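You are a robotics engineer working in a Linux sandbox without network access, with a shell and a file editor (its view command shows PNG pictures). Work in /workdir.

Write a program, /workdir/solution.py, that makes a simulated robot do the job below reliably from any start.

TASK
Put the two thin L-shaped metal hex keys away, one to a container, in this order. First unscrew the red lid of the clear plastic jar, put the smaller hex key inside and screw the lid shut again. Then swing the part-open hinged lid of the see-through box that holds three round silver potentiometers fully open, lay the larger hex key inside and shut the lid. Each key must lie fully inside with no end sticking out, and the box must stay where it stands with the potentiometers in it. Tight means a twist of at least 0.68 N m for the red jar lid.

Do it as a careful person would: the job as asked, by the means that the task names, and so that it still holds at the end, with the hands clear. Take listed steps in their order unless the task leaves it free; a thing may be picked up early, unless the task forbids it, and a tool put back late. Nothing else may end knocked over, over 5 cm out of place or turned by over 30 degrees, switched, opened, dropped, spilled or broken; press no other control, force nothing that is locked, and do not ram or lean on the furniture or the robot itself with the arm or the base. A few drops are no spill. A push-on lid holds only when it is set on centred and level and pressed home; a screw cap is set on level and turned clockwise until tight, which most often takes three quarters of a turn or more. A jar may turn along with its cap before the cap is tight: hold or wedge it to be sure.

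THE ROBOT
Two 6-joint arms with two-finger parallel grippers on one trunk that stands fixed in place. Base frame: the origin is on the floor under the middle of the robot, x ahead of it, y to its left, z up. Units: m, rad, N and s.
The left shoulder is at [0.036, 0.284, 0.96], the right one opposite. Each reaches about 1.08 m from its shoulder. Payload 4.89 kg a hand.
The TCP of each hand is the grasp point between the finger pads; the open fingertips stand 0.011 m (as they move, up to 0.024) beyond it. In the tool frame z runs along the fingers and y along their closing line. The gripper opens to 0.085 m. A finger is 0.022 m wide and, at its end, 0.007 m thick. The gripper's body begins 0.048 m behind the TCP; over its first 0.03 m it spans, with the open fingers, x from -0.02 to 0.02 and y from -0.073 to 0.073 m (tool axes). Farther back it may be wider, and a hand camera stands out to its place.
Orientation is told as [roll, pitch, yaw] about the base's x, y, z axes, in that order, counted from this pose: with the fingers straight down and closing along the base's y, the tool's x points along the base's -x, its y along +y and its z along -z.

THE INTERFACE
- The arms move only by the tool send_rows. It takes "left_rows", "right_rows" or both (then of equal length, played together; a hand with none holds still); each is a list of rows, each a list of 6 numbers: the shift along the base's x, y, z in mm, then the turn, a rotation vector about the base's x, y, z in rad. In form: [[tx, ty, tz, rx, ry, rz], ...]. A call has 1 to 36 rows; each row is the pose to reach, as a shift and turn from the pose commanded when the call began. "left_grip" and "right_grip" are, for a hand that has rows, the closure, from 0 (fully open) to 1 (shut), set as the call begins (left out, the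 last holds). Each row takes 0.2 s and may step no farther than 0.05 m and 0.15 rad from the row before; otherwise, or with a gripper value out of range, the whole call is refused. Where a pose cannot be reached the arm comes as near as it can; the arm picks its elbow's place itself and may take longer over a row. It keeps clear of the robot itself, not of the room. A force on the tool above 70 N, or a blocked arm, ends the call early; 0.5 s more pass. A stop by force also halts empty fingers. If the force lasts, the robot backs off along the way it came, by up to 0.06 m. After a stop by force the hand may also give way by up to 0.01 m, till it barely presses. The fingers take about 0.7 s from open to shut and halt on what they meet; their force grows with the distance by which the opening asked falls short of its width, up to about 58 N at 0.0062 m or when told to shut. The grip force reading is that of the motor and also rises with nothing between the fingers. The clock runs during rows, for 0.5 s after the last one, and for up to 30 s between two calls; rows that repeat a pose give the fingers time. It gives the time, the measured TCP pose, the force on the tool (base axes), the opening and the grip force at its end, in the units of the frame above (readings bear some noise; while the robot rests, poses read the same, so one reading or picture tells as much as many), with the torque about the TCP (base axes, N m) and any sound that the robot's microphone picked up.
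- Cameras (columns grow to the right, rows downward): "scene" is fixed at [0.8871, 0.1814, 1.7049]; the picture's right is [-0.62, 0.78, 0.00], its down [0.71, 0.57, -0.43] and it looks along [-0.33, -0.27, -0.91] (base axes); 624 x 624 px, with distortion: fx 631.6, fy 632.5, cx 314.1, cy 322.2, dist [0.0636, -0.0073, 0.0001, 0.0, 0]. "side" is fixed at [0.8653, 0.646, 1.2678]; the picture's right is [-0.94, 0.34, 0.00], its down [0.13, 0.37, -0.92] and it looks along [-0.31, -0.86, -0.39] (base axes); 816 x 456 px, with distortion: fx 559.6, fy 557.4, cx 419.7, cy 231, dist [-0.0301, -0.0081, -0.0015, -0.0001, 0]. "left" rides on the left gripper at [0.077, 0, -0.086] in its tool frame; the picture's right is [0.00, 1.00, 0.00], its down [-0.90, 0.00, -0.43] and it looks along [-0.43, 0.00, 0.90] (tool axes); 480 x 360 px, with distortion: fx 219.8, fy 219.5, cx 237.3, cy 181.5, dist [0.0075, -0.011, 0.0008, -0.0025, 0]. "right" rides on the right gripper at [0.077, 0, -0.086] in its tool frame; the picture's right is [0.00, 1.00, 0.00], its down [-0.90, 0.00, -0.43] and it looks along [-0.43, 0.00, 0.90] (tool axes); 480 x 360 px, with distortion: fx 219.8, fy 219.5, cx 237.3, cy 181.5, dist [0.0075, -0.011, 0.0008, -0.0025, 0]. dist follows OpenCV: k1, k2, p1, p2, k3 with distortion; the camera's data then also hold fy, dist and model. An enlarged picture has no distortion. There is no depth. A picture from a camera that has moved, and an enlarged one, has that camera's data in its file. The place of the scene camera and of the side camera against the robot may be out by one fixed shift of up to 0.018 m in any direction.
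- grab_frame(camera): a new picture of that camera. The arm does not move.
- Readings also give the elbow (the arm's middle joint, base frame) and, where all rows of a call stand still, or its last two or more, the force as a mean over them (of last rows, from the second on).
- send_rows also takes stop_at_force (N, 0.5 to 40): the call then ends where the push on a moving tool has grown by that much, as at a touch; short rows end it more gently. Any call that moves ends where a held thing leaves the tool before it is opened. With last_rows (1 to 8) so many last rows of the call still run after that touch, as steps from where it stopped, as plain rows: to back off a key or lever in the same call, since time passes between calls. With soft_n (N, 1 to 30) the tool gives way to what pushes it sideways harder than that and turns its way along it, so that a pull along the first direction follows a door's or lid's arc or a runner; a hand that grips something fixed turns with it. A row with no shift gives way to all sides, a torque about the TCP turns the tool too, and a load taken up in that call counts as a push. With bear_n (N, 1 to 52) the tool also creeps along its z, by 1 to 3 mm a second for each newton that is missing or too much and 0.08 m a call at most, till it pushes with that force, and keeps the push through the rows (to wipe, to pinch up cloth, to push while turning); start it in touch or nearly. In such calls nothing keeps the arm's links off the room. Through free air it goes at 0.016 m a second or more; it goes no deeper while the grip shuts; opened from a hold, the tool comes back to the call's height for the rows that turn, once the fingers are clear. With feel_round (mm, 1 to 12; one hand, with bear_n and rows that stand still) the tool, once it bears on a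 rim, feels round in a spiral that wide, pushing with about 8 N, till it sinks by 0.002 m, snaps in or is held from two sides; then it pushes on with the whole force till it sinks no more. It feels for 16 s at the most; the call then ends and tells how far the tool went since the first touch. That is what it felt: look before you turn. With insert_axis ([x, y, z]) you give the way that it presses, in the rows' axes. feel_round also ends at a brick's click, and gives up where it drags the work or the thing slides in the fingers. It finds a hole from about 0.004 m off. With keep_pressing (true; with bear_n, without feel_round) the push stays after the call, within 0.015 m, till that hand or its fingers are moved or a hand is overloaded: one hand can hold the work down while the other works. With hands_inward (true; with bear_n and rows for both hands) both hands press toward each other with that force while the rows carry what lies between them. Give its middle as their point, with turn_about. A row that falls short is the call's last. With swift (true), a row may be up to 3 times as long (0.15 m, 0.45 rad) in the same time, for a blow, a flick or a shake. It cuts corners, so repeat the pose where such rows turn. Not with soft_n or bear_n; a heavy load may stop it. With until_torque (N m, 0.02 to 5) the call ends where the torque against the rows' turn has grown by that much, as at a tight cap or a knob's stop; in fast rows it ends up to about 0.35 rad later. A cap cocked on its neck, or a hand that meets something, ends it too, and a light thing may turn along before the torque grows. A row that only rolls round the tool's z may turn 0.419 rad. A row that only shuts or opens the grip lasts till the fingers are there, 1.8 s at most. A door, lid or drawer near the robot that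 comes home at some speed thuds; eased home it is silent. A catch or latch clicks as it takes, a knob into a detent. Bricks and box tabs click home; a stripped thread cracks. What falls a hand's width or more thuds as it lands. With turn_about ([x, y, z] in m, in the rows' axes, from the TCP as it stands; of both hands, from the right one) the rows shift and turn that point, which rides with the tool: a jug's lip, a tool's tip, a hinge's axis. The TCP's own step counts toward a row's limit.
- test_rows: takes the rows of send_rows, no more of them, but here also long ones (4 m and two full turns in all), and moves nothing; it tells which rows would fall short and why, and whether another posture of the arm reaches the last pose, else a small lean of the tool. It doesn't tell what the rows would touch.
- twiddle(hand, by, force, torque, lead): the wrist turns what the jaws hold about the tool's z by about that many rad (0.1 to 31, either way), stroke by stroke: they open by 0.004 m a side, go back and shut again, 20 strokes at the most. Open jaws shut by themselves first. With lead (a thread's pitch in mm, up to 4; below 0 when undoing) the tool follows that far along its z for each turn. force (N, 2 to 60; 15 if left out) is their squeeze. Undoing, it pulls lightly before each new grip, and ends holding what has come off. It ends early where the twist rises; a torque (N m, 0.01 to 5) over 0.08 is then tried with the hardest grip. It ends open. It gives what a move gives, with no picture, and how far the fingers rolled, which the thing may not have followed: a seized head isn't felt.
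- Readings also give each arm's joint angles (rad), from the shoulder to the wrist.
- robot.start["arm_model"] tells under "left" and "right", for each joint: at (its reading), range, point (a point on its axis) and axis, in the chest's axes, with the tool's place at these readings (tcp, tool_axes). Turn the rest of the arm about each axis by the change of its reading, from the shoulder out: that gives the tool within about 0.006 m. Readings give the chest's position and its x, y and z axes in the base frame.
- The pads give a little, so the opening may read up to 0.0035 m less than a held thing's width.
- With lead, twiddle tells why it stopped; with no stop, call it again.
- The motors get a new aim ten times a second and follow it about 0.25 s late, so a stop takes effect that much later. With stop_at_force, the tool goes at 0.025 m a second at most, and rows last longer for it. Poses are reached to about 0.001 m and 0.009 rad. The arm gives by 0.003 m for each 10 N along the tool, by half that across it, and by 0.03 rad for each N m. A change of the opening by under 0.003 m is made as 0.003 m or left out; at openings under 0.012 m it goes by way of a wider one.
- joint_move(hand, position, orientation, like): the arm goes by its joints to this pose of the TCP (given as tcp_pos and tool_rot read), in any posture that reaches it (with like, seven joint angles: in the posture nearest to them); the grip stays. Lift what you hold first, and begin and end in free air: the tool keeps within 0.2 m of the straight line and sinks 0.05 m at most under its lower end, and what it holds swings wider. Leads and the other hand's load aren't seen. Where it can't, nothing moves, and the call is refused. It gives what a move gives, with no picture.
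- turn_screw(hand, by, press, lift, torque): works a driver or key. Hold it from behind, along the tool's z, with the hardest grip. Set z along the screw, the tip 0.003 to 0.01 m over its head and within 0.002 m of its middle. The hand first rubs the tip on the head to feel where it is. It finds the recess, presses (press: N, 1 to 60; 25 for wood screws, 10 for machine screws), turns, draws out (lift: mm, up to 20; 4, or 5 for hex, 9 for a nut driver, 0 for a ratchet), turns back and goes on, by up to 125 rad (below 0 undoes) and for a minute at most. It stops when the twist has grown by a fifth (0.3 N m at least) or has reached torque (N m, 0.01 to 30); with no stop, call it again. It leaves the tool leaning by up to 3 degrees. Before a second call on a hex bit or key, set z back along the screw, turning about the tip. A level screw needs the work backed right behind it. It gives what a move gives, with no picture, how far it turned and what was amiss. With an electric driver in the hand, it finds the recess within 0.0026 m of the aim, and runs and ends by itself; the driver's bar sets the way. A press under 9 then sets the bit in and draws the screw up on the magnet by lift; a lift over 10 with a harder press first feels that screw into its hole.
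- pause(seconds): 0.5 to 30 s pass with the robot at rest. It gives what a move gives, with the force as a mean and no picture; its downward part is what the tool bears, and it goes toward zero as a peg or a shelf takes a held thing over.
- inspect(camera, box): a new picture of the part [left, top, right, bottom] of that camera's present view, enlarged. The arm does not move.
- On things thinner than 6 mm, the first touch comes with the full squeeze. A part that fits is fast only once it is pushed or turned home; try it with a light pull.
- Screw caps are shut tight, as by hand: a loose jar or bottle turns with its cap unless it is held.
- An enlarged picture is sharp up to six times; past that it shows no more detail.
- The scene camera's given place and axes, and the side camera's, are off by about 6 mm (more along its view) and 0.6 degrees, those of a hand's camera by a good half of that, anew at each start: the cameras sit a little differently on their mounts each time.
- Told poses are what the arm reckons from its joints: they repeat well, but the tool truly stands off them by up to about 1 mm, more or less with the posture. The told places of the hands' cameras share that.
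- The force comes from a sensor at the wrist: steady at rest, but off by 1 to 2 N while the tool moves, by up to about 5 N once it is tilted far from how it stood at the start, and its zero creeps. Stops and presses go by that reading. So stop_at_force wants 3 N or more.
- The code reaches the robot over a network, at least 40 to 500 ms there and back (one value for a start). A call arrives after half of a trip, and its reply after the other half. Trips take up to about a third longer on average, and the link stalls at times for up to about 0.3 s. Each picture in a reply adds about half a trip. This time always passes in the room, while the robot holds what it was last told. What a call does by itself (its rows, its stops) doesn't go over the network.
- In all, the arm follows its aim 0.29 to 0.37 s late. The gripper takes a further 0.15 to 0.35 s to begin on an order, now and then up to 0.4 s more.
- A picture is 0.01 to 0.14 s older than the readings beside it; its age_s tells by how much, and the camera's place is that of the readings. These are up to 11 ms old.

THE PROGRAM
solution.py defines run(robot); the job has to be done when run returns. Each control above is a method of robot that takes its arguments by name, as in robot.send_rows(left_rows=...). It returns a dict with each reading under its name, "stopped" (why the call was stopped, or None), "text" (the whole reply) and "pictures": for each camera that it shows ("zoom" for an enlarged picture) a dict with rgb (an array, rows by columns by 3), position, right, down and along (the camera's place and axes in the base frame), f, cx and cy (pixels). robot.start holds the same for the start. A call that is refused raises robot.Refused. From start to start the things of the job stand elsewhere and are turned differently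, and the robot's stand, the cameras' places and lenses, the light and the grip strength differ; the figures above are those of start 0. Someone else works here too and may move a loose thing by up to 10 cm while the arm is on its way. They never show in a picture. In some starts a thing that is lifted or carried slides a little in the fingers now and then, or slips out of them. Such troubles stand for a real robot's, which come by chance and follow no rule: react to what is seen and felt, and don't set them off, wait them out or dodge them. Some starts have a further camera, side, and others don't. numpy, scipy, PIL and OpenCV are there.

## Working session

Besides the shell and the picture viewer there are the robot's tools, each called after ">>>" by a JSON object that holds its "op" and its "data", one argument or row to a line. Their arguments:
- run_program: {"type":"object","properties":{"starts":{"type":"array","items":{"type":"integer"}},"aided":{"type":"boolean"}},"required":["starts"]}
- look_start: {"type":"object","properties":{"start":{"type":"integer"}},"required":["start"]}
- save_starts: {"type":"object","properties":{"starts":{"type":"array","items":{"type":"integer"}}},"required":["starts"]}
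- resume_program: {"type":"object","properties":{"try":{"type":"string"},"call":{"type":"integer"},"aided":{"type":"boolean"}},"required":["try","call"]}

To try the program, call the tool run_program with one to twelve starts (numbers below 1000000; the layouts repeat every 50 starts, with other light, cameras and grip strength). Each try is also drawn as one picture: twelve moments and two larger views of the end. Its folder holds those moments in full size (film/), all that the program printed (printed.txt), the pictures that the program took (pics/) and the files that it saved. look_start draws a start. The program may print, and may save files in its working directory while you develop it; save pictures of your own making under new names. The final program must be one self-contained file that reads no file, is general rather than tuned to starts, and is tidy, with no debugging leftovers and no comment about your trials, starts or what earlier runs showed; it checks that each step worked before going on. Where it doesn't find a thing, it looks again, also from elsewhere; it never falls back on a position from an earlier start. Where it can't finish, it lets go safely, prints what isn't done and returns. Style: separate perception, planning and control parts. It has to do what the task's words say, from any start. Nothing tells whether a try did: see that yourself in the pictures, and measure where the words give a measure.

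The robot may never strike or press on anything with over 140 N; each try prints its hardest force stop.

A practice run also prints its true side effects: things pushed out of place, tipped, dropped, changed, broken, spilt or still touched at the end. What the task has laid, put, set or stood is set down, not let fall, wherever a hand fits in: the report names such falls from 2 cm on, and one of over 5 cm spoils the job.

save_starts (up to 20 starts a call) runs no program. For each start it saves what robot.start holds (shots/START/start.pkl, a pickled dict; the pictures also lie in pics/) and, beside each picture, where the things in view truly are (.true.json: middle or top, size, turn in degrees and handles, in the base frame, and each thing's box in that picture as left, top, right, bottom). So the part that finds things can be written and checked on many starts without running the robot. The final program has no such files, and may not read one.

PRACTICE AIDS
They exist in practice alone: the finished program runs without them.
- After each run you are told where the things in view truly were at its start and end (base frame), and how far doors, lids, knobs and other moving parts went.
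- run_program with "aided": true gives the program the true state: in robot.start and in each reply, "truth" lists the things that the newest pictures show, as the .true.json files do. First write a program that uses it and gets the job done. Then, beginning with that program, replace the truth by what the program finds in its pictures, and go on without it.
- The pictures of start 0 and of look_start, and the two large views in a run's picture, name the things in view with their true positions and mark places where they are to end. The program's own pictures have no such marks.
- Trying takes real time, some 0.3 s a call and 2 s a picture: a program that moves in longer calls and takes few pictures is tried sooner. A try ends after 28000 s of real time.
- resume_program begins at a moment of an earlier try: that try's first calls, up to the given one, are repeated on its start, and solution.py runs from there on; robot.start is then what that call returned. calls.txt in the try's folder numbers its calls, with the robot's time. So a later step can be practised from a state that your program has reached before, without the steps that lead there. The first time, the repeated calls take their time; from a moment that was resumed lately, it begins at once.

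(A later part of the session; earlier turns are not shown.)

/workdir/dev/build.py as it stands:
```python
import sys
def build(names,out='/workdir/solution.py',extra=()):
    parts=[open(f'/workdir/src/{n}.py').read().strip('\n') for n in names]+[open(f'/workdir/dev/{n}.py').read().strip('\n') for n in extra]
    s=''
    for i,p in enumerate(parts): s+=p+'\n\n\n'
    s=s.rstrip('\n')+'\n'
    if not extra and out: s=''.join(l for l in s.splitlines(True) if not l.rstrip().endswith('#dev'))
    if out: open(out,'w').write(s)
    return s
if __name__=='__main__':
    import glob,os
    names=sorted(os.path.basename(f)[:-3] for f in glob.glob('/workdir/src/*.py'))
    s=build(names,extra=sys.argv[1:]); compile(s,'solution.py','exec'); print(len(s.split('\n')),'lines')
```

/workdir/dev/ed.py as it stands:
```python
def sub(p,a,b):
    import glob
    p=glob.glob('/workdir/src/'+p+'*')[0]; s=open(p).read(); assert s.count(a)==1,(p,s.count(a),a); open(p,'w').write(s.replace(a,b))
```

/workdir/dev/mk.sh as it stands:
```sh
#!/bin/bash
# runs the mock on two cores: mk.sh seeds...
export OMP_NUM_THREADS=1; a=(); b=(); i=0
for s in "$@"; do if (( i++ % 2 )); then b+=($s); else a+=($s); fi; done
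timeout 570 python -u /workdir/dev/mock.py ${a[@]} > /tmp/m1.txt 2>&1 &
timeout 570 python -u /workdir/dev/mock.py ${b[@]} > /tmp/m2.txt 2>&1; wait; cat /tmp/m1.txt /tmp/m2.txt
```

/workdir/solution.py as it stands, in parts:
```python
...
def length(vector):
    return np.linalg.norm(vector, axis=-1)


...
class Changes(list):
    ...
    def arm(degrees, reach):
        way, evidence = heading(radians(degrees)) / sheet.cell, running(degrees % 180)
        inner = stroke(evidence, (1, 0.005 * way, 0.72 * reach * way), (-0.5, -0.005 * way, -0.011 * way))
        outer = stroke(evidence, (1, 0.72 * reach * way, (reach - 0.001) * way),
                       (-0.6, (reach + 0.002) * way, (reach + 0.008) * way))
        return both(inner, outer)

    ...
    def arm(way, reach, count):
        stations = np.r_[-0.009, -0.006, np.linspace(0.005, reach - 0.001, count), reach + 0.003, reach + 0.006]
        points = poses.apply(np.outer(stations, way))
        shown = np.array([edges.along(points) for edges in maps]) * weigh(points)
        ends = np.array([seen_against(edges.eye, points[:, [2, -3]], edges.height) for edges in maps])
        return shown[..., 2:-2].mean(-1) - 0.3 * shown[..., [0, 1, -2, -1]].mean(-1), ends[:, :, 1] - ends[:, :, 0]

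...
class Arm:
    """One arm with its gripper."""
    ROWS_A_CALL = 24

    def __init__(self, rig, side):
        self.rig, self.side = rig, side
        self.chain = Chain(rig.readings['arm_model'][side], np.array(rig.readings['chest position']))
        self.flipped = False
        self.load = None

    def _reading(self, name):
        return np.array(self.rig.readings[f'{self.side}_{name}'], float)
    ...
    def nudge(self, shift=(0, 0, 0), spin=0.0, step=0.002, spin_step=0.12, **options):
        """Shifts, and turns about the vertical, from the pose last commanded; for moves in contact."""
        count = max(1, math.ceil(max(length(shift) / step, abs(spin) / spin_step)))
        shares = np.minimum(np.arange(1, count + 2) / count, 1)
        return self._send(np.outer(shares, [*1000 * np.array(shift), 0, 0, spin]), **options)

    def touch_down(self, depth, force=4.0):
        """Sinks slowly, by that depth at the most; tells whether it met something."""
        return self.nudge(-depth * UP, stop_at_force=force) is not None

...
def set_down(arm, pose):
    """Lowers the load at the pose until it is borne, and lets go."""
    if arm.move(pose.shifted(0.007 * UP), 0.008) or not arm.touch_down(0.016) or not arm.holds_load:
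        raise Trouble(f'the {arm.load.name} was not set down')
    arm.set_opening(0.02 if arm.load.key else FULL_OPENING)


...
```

>>> {"op": "run_program", "data": {
  "starts": [80,76,99],
  "aided": true
}}

```text
start 80: the program ran to its end; ended at 1654 s after 799 calls; force stops 0; side effects: none; picture: runs/035_start80/film.png
truly, at the start (base frame, m): plastic jar middle [0.82, -0.17, 0.903], turned -90.0 degrees; small hex key middle [0.673, 0.045, 0.862], turned -63.0 degrees; clear box lid middle [0.831, 0.03, 0.922], turned to 49.7 degrees (shut 0.0, open 120.0); large hex key middle [0.764, 0.14, 0.862], turned -76.0 degrees; clear parts box middle [0.82, 0.03, 0.878], turned -90.0 degrees; red jar lid middle [0.82, -0.17, 0.94], turned -90.0 degrees
truly, at the end (base frame, m): plastic jar middle [0.82, -0.171, 0.903], turned -93.0 degrees; small hex key middle [0.84, -0.169, 0.866], turned -142.0 degrees; clear box lid middle [0.819, 0.03, 0.898], turned to -0.0 degrees (shut 0.0, open 120.0); large hex key middle [0.806, 0.028, 0.874], turned 51.0 degrees; clear parts box middle [0.82, 0.03, 0.878], turned -90.0 degrees; long clamp handle middle [0.603, 0.627, 1.015], turned to -100.0 degrees (shut -540.0, open 1440.0); long clamp head middle [0.611, 0.62, 0.947], slid to 0.0 (shut -0.04, open 0.039); long clamp jaw middle [0.596, 0.63, 0.911], slid to -0.0005 (shut -0.003, open 0.008); vice jaw middle [0.621, 0.42, 0.812], slid to -0.0 (shut 0.0, open 0.1); tape hook middle [0.743, 0.352, 0.872], slid to -0.0 (shut 0.0, open 0.045)
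truly, parts that move: clear box lid turns from 0 (shut) to 120 (open) degrees: 49.7 at the start, -0 to 119.9 on the way, -0 at the end; long clamp handle turns from -540 (shut) to 1440 (open) degrees: -100 at the start, -100 to -100 on the way, -100 at the end; long clamp head slides from -40 (shut) to 39 (open) mm: 0 at the start, 0 to 0 on the way, 0 at the end; long clamp jaw slides from -3 (shut) to 8 (open) mm: -0.5 at the start, -0.5 to -0.5 on the way, -0.5 at the end; vice jaw slides from 0 (shut) to 100 (open) mm: -0 at the start, -0 to -0 on the way, -0 at the end; tape hook slides from 0 (shut) to 45 (open) mm: -0 at the start, -0 to -0 on the way, -0 at the end; potentiometer shaft turns from 0 (shut) to 300 (open) degrees: -0 at the start, -0 to -0 on the way, 0 at the end; potentiometer shaft turns from 0 (shut) to 300 (open) degrees: 0 at the start, 0 to 0 on the way, 0 at the end

start 76: the program ran to its end; ended at 1197 s after 520 calls; force stops 0; side effects: none; picture: runs/035_start76/film.png
truly, at the start (base frame, m): plastic jar middle [0.77, -0.12, 0.903], turned -90.0 degrees; small hex key middle [0.871, -0.07, 0.862], turned -25.0 degrees; clear box lid middle [0.781, 0.08, 0.922], turned to 49.7 degrees (shut 0.0, open 120.0); large hex key middle [0.849, 0.169, 0.862], turned 168.0 degrees; clear parts box middle [0.77, 0.08, 0.878], turned -90.0 degrees; tape hook middle [0.693, 0.402, 0.872], slid to -0.0 (shut 0.0, open 0.045); potentiometer shaft middle [0.773, 0.112, 0.887], turned to -0.0 degrees (shut 0.0, open 300.0); potentiometer shaft middle [0.773, 0.081, 0.887], turned to 0.0 degrees (shut 0.0, open 300.0); volume potentiometer middle [0.77, 0.112, 0.873], turned -90.0 degrees; small tape measure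 middle [0.715, 0.434, 0.873], turned -90.0 degrees; potentiometer shaft middle [0.773, 0.05, 0.887], turned to -0.0 degrees (shut 0.0, open 300.0); volume potentiometer middle [0.77, 0.08, 0.873], turned -82.0 degrees; volume potentiometer middle [0.77, 0.049, 0.873], turned -74.0 degrees; red jar lid middle [0.77, -0.12, 0.94], turned -90.0 degrees; vice jaw middle [0.571, 0.47, 0.812], slid to -0.0 (shut 0.0, open 0.1)
truly, at the end (base frame, m): plastic jar middle [0.77, -0.119, 0.903], turned -92.0 degrees; small hex key middle [0.776, -0.129, 0.866], turned 121.0 degrees; clear box lid middle [0.769, 0.08, 0.898], turned to -0.0 degrees (shut 0.0, open 120.0); large hex key middle [0.766, 0.078, 0.877], turned 126.0 degrees; clear parts box middle [0.77, 0.08, 0.878], turned -90.0 degrees; vice jaw middle [0.571, 0.47, 0.812], slid to -0.0 (shut 0.0, open 0.1); tape hook middle [0.693, 0.402, 0.872], slid to -0.0 (shut 0.0, open 0.045); small tape measure middle [0.715, 0.434, 0.873], turned -90.0 degrees; vice handle middle [0.57, 0.462, 0.767], turned to -0.0 degrees (shut 0.0, open 4500.0)
truly, parts that move: clear box lid turns from 0 (shut) to 120 (open) degrees: 49.7 at the start, -0 to 120 on the way, -0 at the end; tape hook slides from 0 (shut) to 45 (open) mm: -0 at the start, -0 to -0 on the way, -0 at the end; potentiometer shaft turns from 0 (shut) to 300 (open) degrees: -0 at the start, -0 to -0 on the way, 0 at the end; potentiometer shaft turns from 0 (shut) to 300 (open) degrees: 0 at the start, 0 to 0 on the way, 0 at the end; potentiometer shaft turns from 0 (shut) to 300 (open) degrees: -0 at the start, -0 to -0 on the way, 0 at the end; vice jaw slides from 0 (shut) to 100 (open) mm: -0 at the start, -0 to -0 on the way, -0 at the end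; long clamp jaw slides from -3 (shut) to 8 (open) mm: -0.5 at the start, -0.5 to -0.5 on the way, -0.5 at the end; vice handle turns from 0 (shut) to 4500 (open) degrees: -0 at the start, -0 to -0 on the way, -0 at the end

start 99: the program ran to its end; ended at 1159 s after 637 calls; force stops 0; side effects: none; picture: runs/035_start99/film.png
truly, at the start (base frame, m): plastic jar middle [0.77, -0.17, 0.903], turned -90.0 degrees; small hex key middle [0.778, -0.276, 0.862], turned -84.0 degrees; clear box lid middle [0.781, 0.03, 0.922], turned to 49.7 degrees (shut 0.0, open 120.0); large hex key middle [0.645, 0.088, 0.862], turned -5.0 degrees; clear parts box middle [0.77, 0.03, 0.878], turned -90.0 degrees; tape hook middle [0.693, 0.352, 0.872], slid to -0.0 (shut 0.0, open 0.045); small tape measure middle [0.715, 0.384, 0.873], turned -90.0 degrees; potentiometer shaft middle [0.773, 0.062, 0.887], turned to -0.0 degrees (shut 0.0, open 300.0); red jar lid middle [0.77, -0.17, 0.94], turned -90.0 degrees; vice jaw middle [0.571, 0.42, 0.812], slid to -0.0 (shut 0.0, open 0.1); volume potentiometer middle [0.77, 0.062, 0.873], turned -90.0 degrees; potentiometer shaft middle [0.773, 0.031, 0.887], turned to 0.0 degrees (shut 0.0, open 300.0); volume potentiometer middle [0.77, 0.03, 0.873], turned -82.0 degrees; potentiometer shaft middle [0.773, 0.0, 0.887], turned to -0.0 degrees (shut 0.0, open 300.0); long clamp handle middle [0.553, 0.627, 1.015], turned to -100.0 degrees (shut -540.0, open 1440.0)
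truly, at the end (base frame, m): plastic jar middle [0.771, -0.171, 0.903], turned -92.0 degrees; small hex key middle [0.766, -0.181, 0.866], turned 72.0 degrees; clear box lid middle [0.769, 0.03, 0.898], turned to -0.0 degrees (shut 0.0, open 120.0); large hex key middle [0.769, 0.024, 0.874], turned 120.0 degrees; clear parts box middle [0.77, 0.03, 0.878], turned -90.0 degrees; long clamp handle middle [0.553, 0.627, 1.015], turned to -100.0 degrees (shut -540.0, open 1440.0); long clamp head middle [0.561, 0.62, 0.947], slid to 0.0 (shut -0.04, open 0.039); long clamp jaw middle [0.546, 0.63, 0.911], slid to -0.0005 (shut -0.003, open 0.008); vice jaw middle [0.571, 0.42, 0.812], slid to -0.0 (shut 0.0, open 0.1); tape hook middle [0.693, 0.352, 0.872], slid to -0.0 (shut 0.0, open 0.045); small tape measure middle [0.715, 0.384, 0.873], turned -90.0 degrees; long bar clamp middle [0.536, 0.644, 0.8], turned -90.0 degrees; long bass pickup middle [0.398, 0.816, 0.929], turned -90.0 degrees; black bass bridge middle [0.346, 0.778, 0.915], turned -87.0 degrees; vice handle middle [0.57, 0.412, 0.767], turned to -0.0 degrees (shut 0.0, open 4500.0)
truly, parts that move: clear box lid turns from 0 (shut) to 120 (open) degrees: 49.7 at the start, -0 to 119.7 on the way, -0 at the end; tape hook slides from 0 (shut) to 45 (open) mm: -0 at the start, -0 to -0 on the way, -0 at the end; potentiometer shaft turns from 0 (shut) to 300 (open) degrees: -0 at the start, -0 to -0 on the way, 0 at the end; vice jaw slides from 0 (shut) to 100 (open) mm: -0 at the start, -0 to -0 on the way, -0 at the end; potentiometer shaft turns from 0 (shut) to 300 (open) degrees: 0 at the start, 0 to 0 on the way, 0 at the end; potentiometer shaft turns from 0 (shut) to 300 (open) degrees: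 -0 at the start, -0 to -0 on the way, 0 at the end; long clamp handle turns from -540 (shut) to 1440 (open) degrees: -100 at the start, -100 to -100 on the way, -100 at the end; long clamp head slides from -40 (shut) to 39 (open) mm: 0 at the start, 0 to 0 on the way, 0 at the end
```

```bash
cd /workdir; for r in 035_start80 035_start76 035_start99; do echo == $r; cut -c1-200 runs/$r/out.txt | grep -v "flap\|Done\|holder\|bound"; done
```

```text
== 035_start80
#117 hover look 0.9 2.13
#124 Trouble with "put the small key into the jar": the right hand did not get to [ 0.761 -0.336  0.917]: stopped in row 16 (right hand): the held thing left the tool; the commanded pose is now the me
#141 find 0.42 [ 0.765 -0.052  0.861] True
#151 hover look 1.4 2.49
#172 DROP small hex key [0.763, -0.352, 0.874] 151
#172 Trouble with "put the small key into the jar": dropped on purpose.
#189 find 0.44 [ 0.766 -0.35   0.861] True
#199 hover look None 2.61
#219 askew score 0.6
#219 askew small hex key [0.7653, -0.3491, 0.8594] 0.061 [ 0.764 -0.348  0.876]
#219 Trouble with "put the small key into the jar": the small hex key does not lie as it seemed to.
#233 find 0.41 [ 0.765 -0.349  0.861] True
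#239 askew score 0.6
#239 askew small hex key [0.7651, -0.3495, 0.8594] 0.061 [ 0.764 -0.349  0.876]
#257 find 0.39 [ 0.766 -0.35   0.861] True
#263 askew score 0.6
#263 askew small hex key [0.7659, -0.3499, 0.8594] 0.061 [ 0.764 -0.348  0.875]
#290 find 0.56 [ 0.802 -0.438  0.861] True
#294 hover look 1.5 2.08
#313 DROP small hex key [0.746, -0.347, 0.877] 90
#313 Trouble with "put the small key into the jar": dropped on purpose.
#330 changed places [[0.746, -0.345]]
#338 askew score 0.5
#338 askew small hex key [0.7474, -0.3387, 0.8594] 0.061 [ 0.746 -0.346  0.879]
#356 changed places [[0.746, -0.346]]
#364 askew score 0.53
#364 askew small hex key [0.7458, -0.3464, 0.8594] 0.061 [ 0.745 -0.346  0.879]
#392 changed places [[0.794, -0.435], [0.948, -0.337]]
#402 askew score 0.67
#402 askew small hex key [0.7995, -0.4317, 0.8594] 0.061 [ 0.792 -0.435  0.87 ]
#404 clearing False False True True
#426 find 0.62 [ 0.795 -0.426  0.861] True
#430 hover look 0.3 2.06
#436 Trouble with "put the small key into the jar": the small hex key is not in the right hand.
#451 hover look 1.4 2.06
#470 DROP small hex key [0.75, -0.349, 0.867] 90
#470 Trouble with "put the small key into the jar": dropped on purpose.
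#487 changed places [[0.751, -0.347], [0.638, -0.154], [0.64, -0.097]]
#499 askew score 0.43
#499 askew small hex key [0.7544, -0.3334, 0.8594] 0.061 [ 0.75  -0.348  0.872]
#517 changed places [[0.751, -0.347]]
#525 askew score 0.46
#525 askew small hex key [0.7505, -0.3479, 0.8594] 0.061 [ 0.749 -0.348  0.87 ]
#527 clearing True False False True
#555 changed places [[0.733, -0.081], [0.741, -0.306]]
#565 askew score 0.64
#565 askew small hex key [0.749, -0.3481, 0.8594] 0.061 [ 0.749 -0.349  0.87 ]
#567 clearing False False True True
#587 find 0.59 [ 0.752 -0.357  0.861] True
#591 hover look 0.4 1.98
#620 changed 466
#621 lid barred
#676 The jar lid is tightened with 1.06 N m.
#716 hover look 3.3 2.04
#723 DROP large hex key [0.76, 0.144, 0.862] 0
#723 Trouble with "lay the large key into the box": dropped on purpose.
#740 find 0.73 [0.766 0.144 0.861] True
#751 hover look 3.7 2.03
#759 Trouble with "lay the large key into the box": the left hand did not get to [0.808 0.026 0.929]: stopped in row 13 (left hand): the held thing left the tool; the commanded pose is now the measure
#776 changed places []
#782 askew score 0.61
#782 askew large hex key [0.8094, 0.0274, 0.8594] 0.061 [0.81  0.03  0.873]
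#787 changed 466
#794 pressed at 0.04076793676552182
== 035_start76
#113 hover look None 3.53
#142 DROP small hex key [0.692, -0.237, 0.874] 29
#142 Trouble with "put the small key into the jar": dropped on purpose.
#156 find 0.39 [ 0.696 -0.234  0.862] True
#168 hover look None 2.93
#186 askew score 0.58
#186 askew small hex key [0.6971, -0.2346, 0.8604] 0.061 [ 0.695 -0.234  0.875]
#186 Trouble with "put the small key into the jar": the small hex key does not lie as it seemed to.
#197 find 0.38 [ 0.698 -0.235  0.862] True
#203 askew score 0.59
#203 askew small hex key [0.6977, -0.2345, 0.8604] 0.061 [ 0.695 -0.234  0.875]
#218 find 0.37 [ 0.698 -0.235  0.862] True
#224 askew score 0.57
#224 askew small hex key [0.6978, -0.2346, 0.8604] 0.061 [ 0.695 -0.235  0.874]
#237 Trouble with "put the small key into the jar": the small hex key was not set down.
#241 Trouble in freeing the hands: the small hex key was not set down.
#245 Trouble in freeing the hands: the small hex key was not set down.
#262 hover look 2.4 1.87
#281 DROP small hex key [0.757, -0.319, 0.862] 0
#281 Trouble with "put the small key into the jar": dropped on purpose.
#295 changed places [[0.697, -0.257], [0.759, -0.316], [0.694, -0.273], [0.748, -0.288]]
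#301 find 0.53 [ 0.759 -0.316  0.862] True
#311 hover look 2.3 2.91
#330 DROP small hex key [0.76, -0.321, 0.862] 0
#330 Trouble with "put the small key into the jar": dropped on purpose.
#344 changed places [[0.698, -0.253], [0.761, -0.318], [0.761, -0.278], [0.742, -0.291]]
#350 find 0.55 [ 0.762 -0.317  0.862] True
#360 hover look 1.2 2.92
#388 changed 408
#430 The jar lid is tightened with 1.03 N m.
#465 hover look 0.9 3.43
#472 DROP large hex key [0.855, 0.175, 0.87] 65
#472 Trouble with "lay the large key into the box": dropped on purpose.
#486 find 0.5 [0.862 0.182 0.862] True
#496 hover look 1.1 4.36
#510 changed 416
#516 pressed at 0.038408038305676406
== 035_start99
#116 hover look 4.3 2.06
#136 DROP small hex key [0.723, -0.301, 0.874] 29
#136 Trouble with "put the small key into the jar": dropped on purpose.
#153 changed places [[0.723, -0.307]]
#156 find 0.4 [ 0.724 -0.301  0.862] True
#166 hover look None 2.72
#186 askew score 0.6
#186 askew small hex key [0.7235, -0.3018, 0.8604] 0.061 [ 0.722 -0.303  0.876]
#186 Trouble with "put the small key into the jar": the small hex key does not lie as it seemed to.
#201 find 0.39 [ 0.724 -0.302  0.862] True
#208 askew score 0.6
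#208 askew small hex key [0.7235, -0.3017, 0.8604] 0.061 [ 0.722 -0.303  0.876]
#226 find 0.38 [ 0.723 -0.302  0.862] True
#233 askew score 0.62
#233 askew small hex key [0.7226, -0.3017, 0.8604] 0.061 [ 0.722 -0.303  0.875]
#258 find 0.61 [ 0.778 -0.368  0.862] True
#264 hover look 2.6 2.03
#283 DROP small hex key [0.729, -0.274, 0.862] 0
#283 Trouble with "put the small key into the jar": dropped on purpose.
#300 changed places [[0.726, -0.274]]
#303 find 0.5 [ 0.726 -0.273  0.862] True
#313 hover look 1.6 3.7
#332 DROP small hex key [0.717, -0.324, 0.874] 29
#332 Trouble with "put the small key into the jar": dropped on purpose.
#349 changed places [[0.656, -0.274], [0.714, -0.328]]
#352 find 0.33 [ 0.716 -0.325  0.862] True
#362 hover look None 2.52
#382 askew score 0.64
#382 askew small hex key [0.7161, -0.3252, 0.8604] 0.061 [ 0.714 -0.325  0.876]
#382 Trouble with "put the small key into the jar": the small hex key does not lie as it seemed to.
#397 find 0.33 [ 0.716 -0.325  0.862] True
#404 askew score 0.64
#404 askew small hex key [0.7164, -0.3247, 0.8604] 0.061 [ 0.714 -0.325  0.875]
#422 find 0.32 [ 0.716 -0.322  0.862] True
#429 askew score 0.64
#429 askew small hex key [0.7156, -0.3218, 0.8604] 0.061 [ 0.714 -0.325  0.876]
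#455 find 0.61 [ 0.778 -0.388  0.862] True
#461 hover look 1.4 2.02
#489 changed 463
#532 The jar lid is tightened with 1.03 N m.
#569 hover look 2.8 1.85
#576 DROP large hex key [0.638, 0.078, 0.862] 0
#576 Trouble with "lay the large key into the box": dropped on purpose.
#594 find 0.55 [0.643 0.081 0.862] True
#603 hover look None 1.85
#626 changed 489
#632 pressed at 0.03943719143632074
```

```bash
cd /workdir; python dev/tr.py 035_start76 224 262 | cut -c1-210; cat /tmp/b16.py; python /tmp/b16.py 035_start76 | head -40
```

```text
224 tch_key/key/anywhere/near/_askew/slanted_views PIC right
225 key/fetch_key/pick_up/mind_the_jar/seems_moved PIC right
226 _key/fetch_key/pick_up/pinch/hover/set_opening r1 [789.7,-301.2,1001.0] y16 w20.5
227 tow_small_key/fetch_key/pick_up/pinch/hover/go r24 [702.8,-249.4,992.6] y-107 w20.5
228 tow_small_key/fetch_key/pick_up/pinch/hover/go r4 [702.5,-249.9,927.0] y-107 w20.5
229 etch_key/pick_up/pinch/set_tips_down/come_down r4 [701.6,-249.0,909.7] y-107 w20.5
230 tch_key/pick_up/pinch/set_tips_down/touch_down r8 [701.8,-248.8,902.5] y-107 w20.5 STOP stopped in row 7 (right hand): the force s(693,-237,874,29.0,29)
231 mall_key/fetch_key/pick_up/pinch/set_tips_down r2 [701.8,-248.8,902.6] y-107 w20.5 s(693,-238,874,31.0,29)
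232 y/fetch_key/pick_up/pinch/grip_key/set_opening r1 [701.9,-248.9,902.8] y-107 w3.4 L(725,-264,869,-52.0,0) s(691,-236,880,22.0,0)
233 _key/fetch_key/pick_up/pinch/lift_off/lift_off r6 [701.7,-249.1,927.6] y-107 w3.4 s(691,-236,905,22.0,0)
234 stow_small_key/fetch_key/lay_aside/lay_down/go r24 [684.2,-181.8,921.0] y-7 w3.4 s(673,-195,898,122.0,0)
235 stow_small_key/fetch_key/lay_aside/lay_down/go r2 [684.3,-181.8,917.8] y-7 w3.4 s(673,-195,895,122.0,0)
236 mall_key/fetch_key/lay_aside/lay_down/set_down r3 [684.0,-182.0,909.2] y-6 w3.4 s(672,-195,887,123.0,1)
237 tch_key/lay_aside/lay_down/set_down/touch_down r9 [683.8,-182.0,893.3] y-6 w3.4 s(672,-195,870,123.0,1)
238 achieve/recover/free_hand/rest r3 [683.8,-182.0,893.4] y-6 w3.4 s(672,-195,871,123.0,1)
239 chieve/recover/free_hand/lay_aside/lay_down/go r7 [683.7,-182.1,917.4] y-6 w3.4 s(672,-196,895,123.0,1)
240 /recover/free_hand/lay_aside/lay_down/set_down r2 [683.8,-181.8,908.8] y-6 w3.4 s(672,-195,886,123.0,1)
241 ee_hand/lay_aside/lay_down/set_down/touch_down r9 [684.0,-181.6,892.4] y-6 w3.4 s(672,-195,870,123.0,1)
242 achieve/recover/free_hand/rest r3 [683.9,-181.6,892.5] y-6 w3.4
243 chieve/recover/free_hand/lay_aside/lay_down/go r7 [684.4,-182.7,918.1] y-6 w3.4 s(673,-196,895,123.0,0)
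244 /recover/free_hand/lay_aside/lay_down/set_down r3 [684.0,-181.8,909.6] y-6 w3.4 s(672,-195,887,123.0,0)
245 ee_hand/lay_aside/lay_down/set_down/touch_down r9 [683.8,-181.9,893.1] y-6 w3.4 s(672,-195,870,123.0,0)
246 achieve/recover/free_hand/rest r3 [683.8,-181.9,893.2] y-6 w3.4
247 achieve/recover/free_hand/touch_down r18 [683.9,-181.7,884.5] y-6 w3.4 STOP stopped in row 7 (right hand): the force s(672,-195,862,123.0,0)
248 achieve/recover/free_hand/set_opening r1 [683.9,-181.7,884.6] y-6 w16.0
249 achieve/recover/free_hand r5 [683.6,-181.7,924.1] y-6 w16.0
250 y_is_near_its_place/near/_level/finds/_face/go r9 [727.1,-171.0,987.7] y20 w16.0
251 r_its_place/near/_level/finds/glance/_snapshot PIC right
252 _small_key/loose_lid/finds_near/finds/_face/go r7 [786.2,-249.3,1003.4] y14 w16.0
253 ey/loose_lid/finds_near/finds/glance/_snapshot PIC right
254 e/stow_small_key/jar/finds_near/finds/_face/go r9 [826.6,-96.9,1064.1] y23 w16.0
255 mall_key/jar/finds_near/finds/glance/_snapshot PIC right
256 ch_key/key/anywhere/near/_level/finds/_face/go r9 [727.5,-171.2,987.4] y20 w16.0
257 ey/anywhere/near/_level/finds/glance/_snapshot PIC right
258 key/fetch_key/pick_up/mind_the_jar/seems_moved PIC right
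259 key/fetch_key/pick_up/mind_the_jar/seems_moved PIC scene
260 /fetch_key/pick_up/pinch/last_look/set_opening r1 [727.5,-171.1,987.5] y20 w20.1
261 small_key/fetch_key/pick_up/pinch/last_look/go r24 [667.6,-197.3,935.1] y-90 w20.1
262 h_key/pick_up/pinch/last_look/glance/_snapshot PIC right
exec(open('/workdir/dev/off.py').read())
run=sys.argv[1]
log,ex=getlog(run)
for n in ('small hex key','large hex key'):
  last=None
  for e in log:
    t=e['truth'].get(n)
    if t and e['pictures']:
        c=(np.round(t['centre'],3).tolist(),t.get('yaw'),t.get('tilt'))
        if last is None or length(np.array(c[0])-last[0])>0.003: print(n[:5],e['call'],e['tag'][-50:],c); last=c
small 0  ([0.871, -0.07, 0.862], -25.0, 0)
small 135 e/stow_small_key/mind_the_jar/seems_moved/close_up ([0.702, -0.247, 0.88], -11.0, 0)
small 147 _place/near/_level/finds/glance/_snapshot/close_up ([0.692, -0.237, 0.874], 28.0, 29)
small 251 _place/near/_level/finds/glance/_snapshot/close_up ([0.672, -0.195, 0.862], 123.0, 0)
small 275 e/stow_small_key/mind_the_jar/seems_moved/close_up ([0.732, -0.293, 0.88], 123.0, 0)
small 286 _place/near/_level/finds/glance/_snapshot/close_up ([0.757, -0.319, 0.862], 45.0, 0)
small 324 e/stow_small_key/mind_the_jar/seems_moved/close_up ([0.733, -0.293, 0.88], 124.0, 0)
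small 335 _place/near/_level/finds/glance/_snapshot/close_up ([0.76, -0.321, 0.862], 64.0, 0)
small 373 e/stow_small_key/mind_the_jar/seems_moved/close_up ([0.732, -0.292, 0.88], 124.0, 0)
small 381 achieve/stow_small_key/seems_moved/close_up ([0.769, -0.117, 0.972], 130.0, 40)
small 388 ey_is_in/change_in_container/change_since/close_up ([0.776, -0.131, 0.866], 123.0, 0)
large 0  ([0.849, 0.169, 0.862], 168.0, 0)
large 477 _place/near/_level/finds/glance/_snapshot/close_up ([0.863, 0.18, 0.862], 154.0, 0)
large 510 ey_is_in/change_in_container/change_since/close_up ([0.766, 0.078, 0.877], 126.0, 3)
```

```bash
cd /workdir; python - <<'E'
exec(open('/workdir/dev/ed.py').read())
sub('42',"not arm.touch_down(0.016)","not arm.touch_down(0.04)")
sub('40',"count = max(1, math.ceil(max(length(shift) / step, abs(spin) / spin_step)))","count = np.clip(math.ceil(max(length(shift) / step, abs(spin) / spin_step)), 1, self.MOST_ROWS - 1)")
sub('40',"    ROWS_A_CALL = 24\n","    ROWS_A_CALL, MOST_ROWS = 24, 36\n")
E
python dev/build.py; awk 'length>120' solution.py | wc -l; python -m pyflakes solution.py 2>/dev/null | head; dev/mk.sh $(seq 0 49) | awk '{ if ($9!=2 || NF>9) print; else n++ } END {print n, "clean"}' | cut -c1-220
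```

```text
2600 lines
0
10 184 calls 55 pics 1848 rows 11s 2  ['UNREACH 96 [ 0.911 -0.246  0.942]', 'UNREACH 96 [ 0.911 -0.241  0.953]', 'UNREACH 96 [ 0.911 -0.236  0.964]', 'UNREACH 96 [ 0.911 -0.23   0.975]', 'UNREACH 96 [ 0.909 -0.225  0.984
28 175 calls 52 pics 1665 rows 10s 2  ['UNREACH 89 [ 0.911 -0.246  0.942]', 'UNREACH 89 [ 0.911 -0.241  0.953]', 'UNREACH 89 [ 0.911 -0.236  0.964]', 'UNREACH 89 [ 0.911 -0.23   0.975]', 'UNREACH 89 [ 0.909 -0.225  0.984
13 188 calls 58 pics 1882 rows 12s 2  ['UNREACH 98 [ 0.911 -0.246  0.942]', 'UNREACH 98 [ 0.911 -0.241  0.953]', 'UNREACH 98 [ 0.911 -0.236  0.964]', 'UNREACH 98 [ 0.911 -0.23   0.975]', 'UNREACH 98 [ 0.909 -0.225  0.984
47 clean
```

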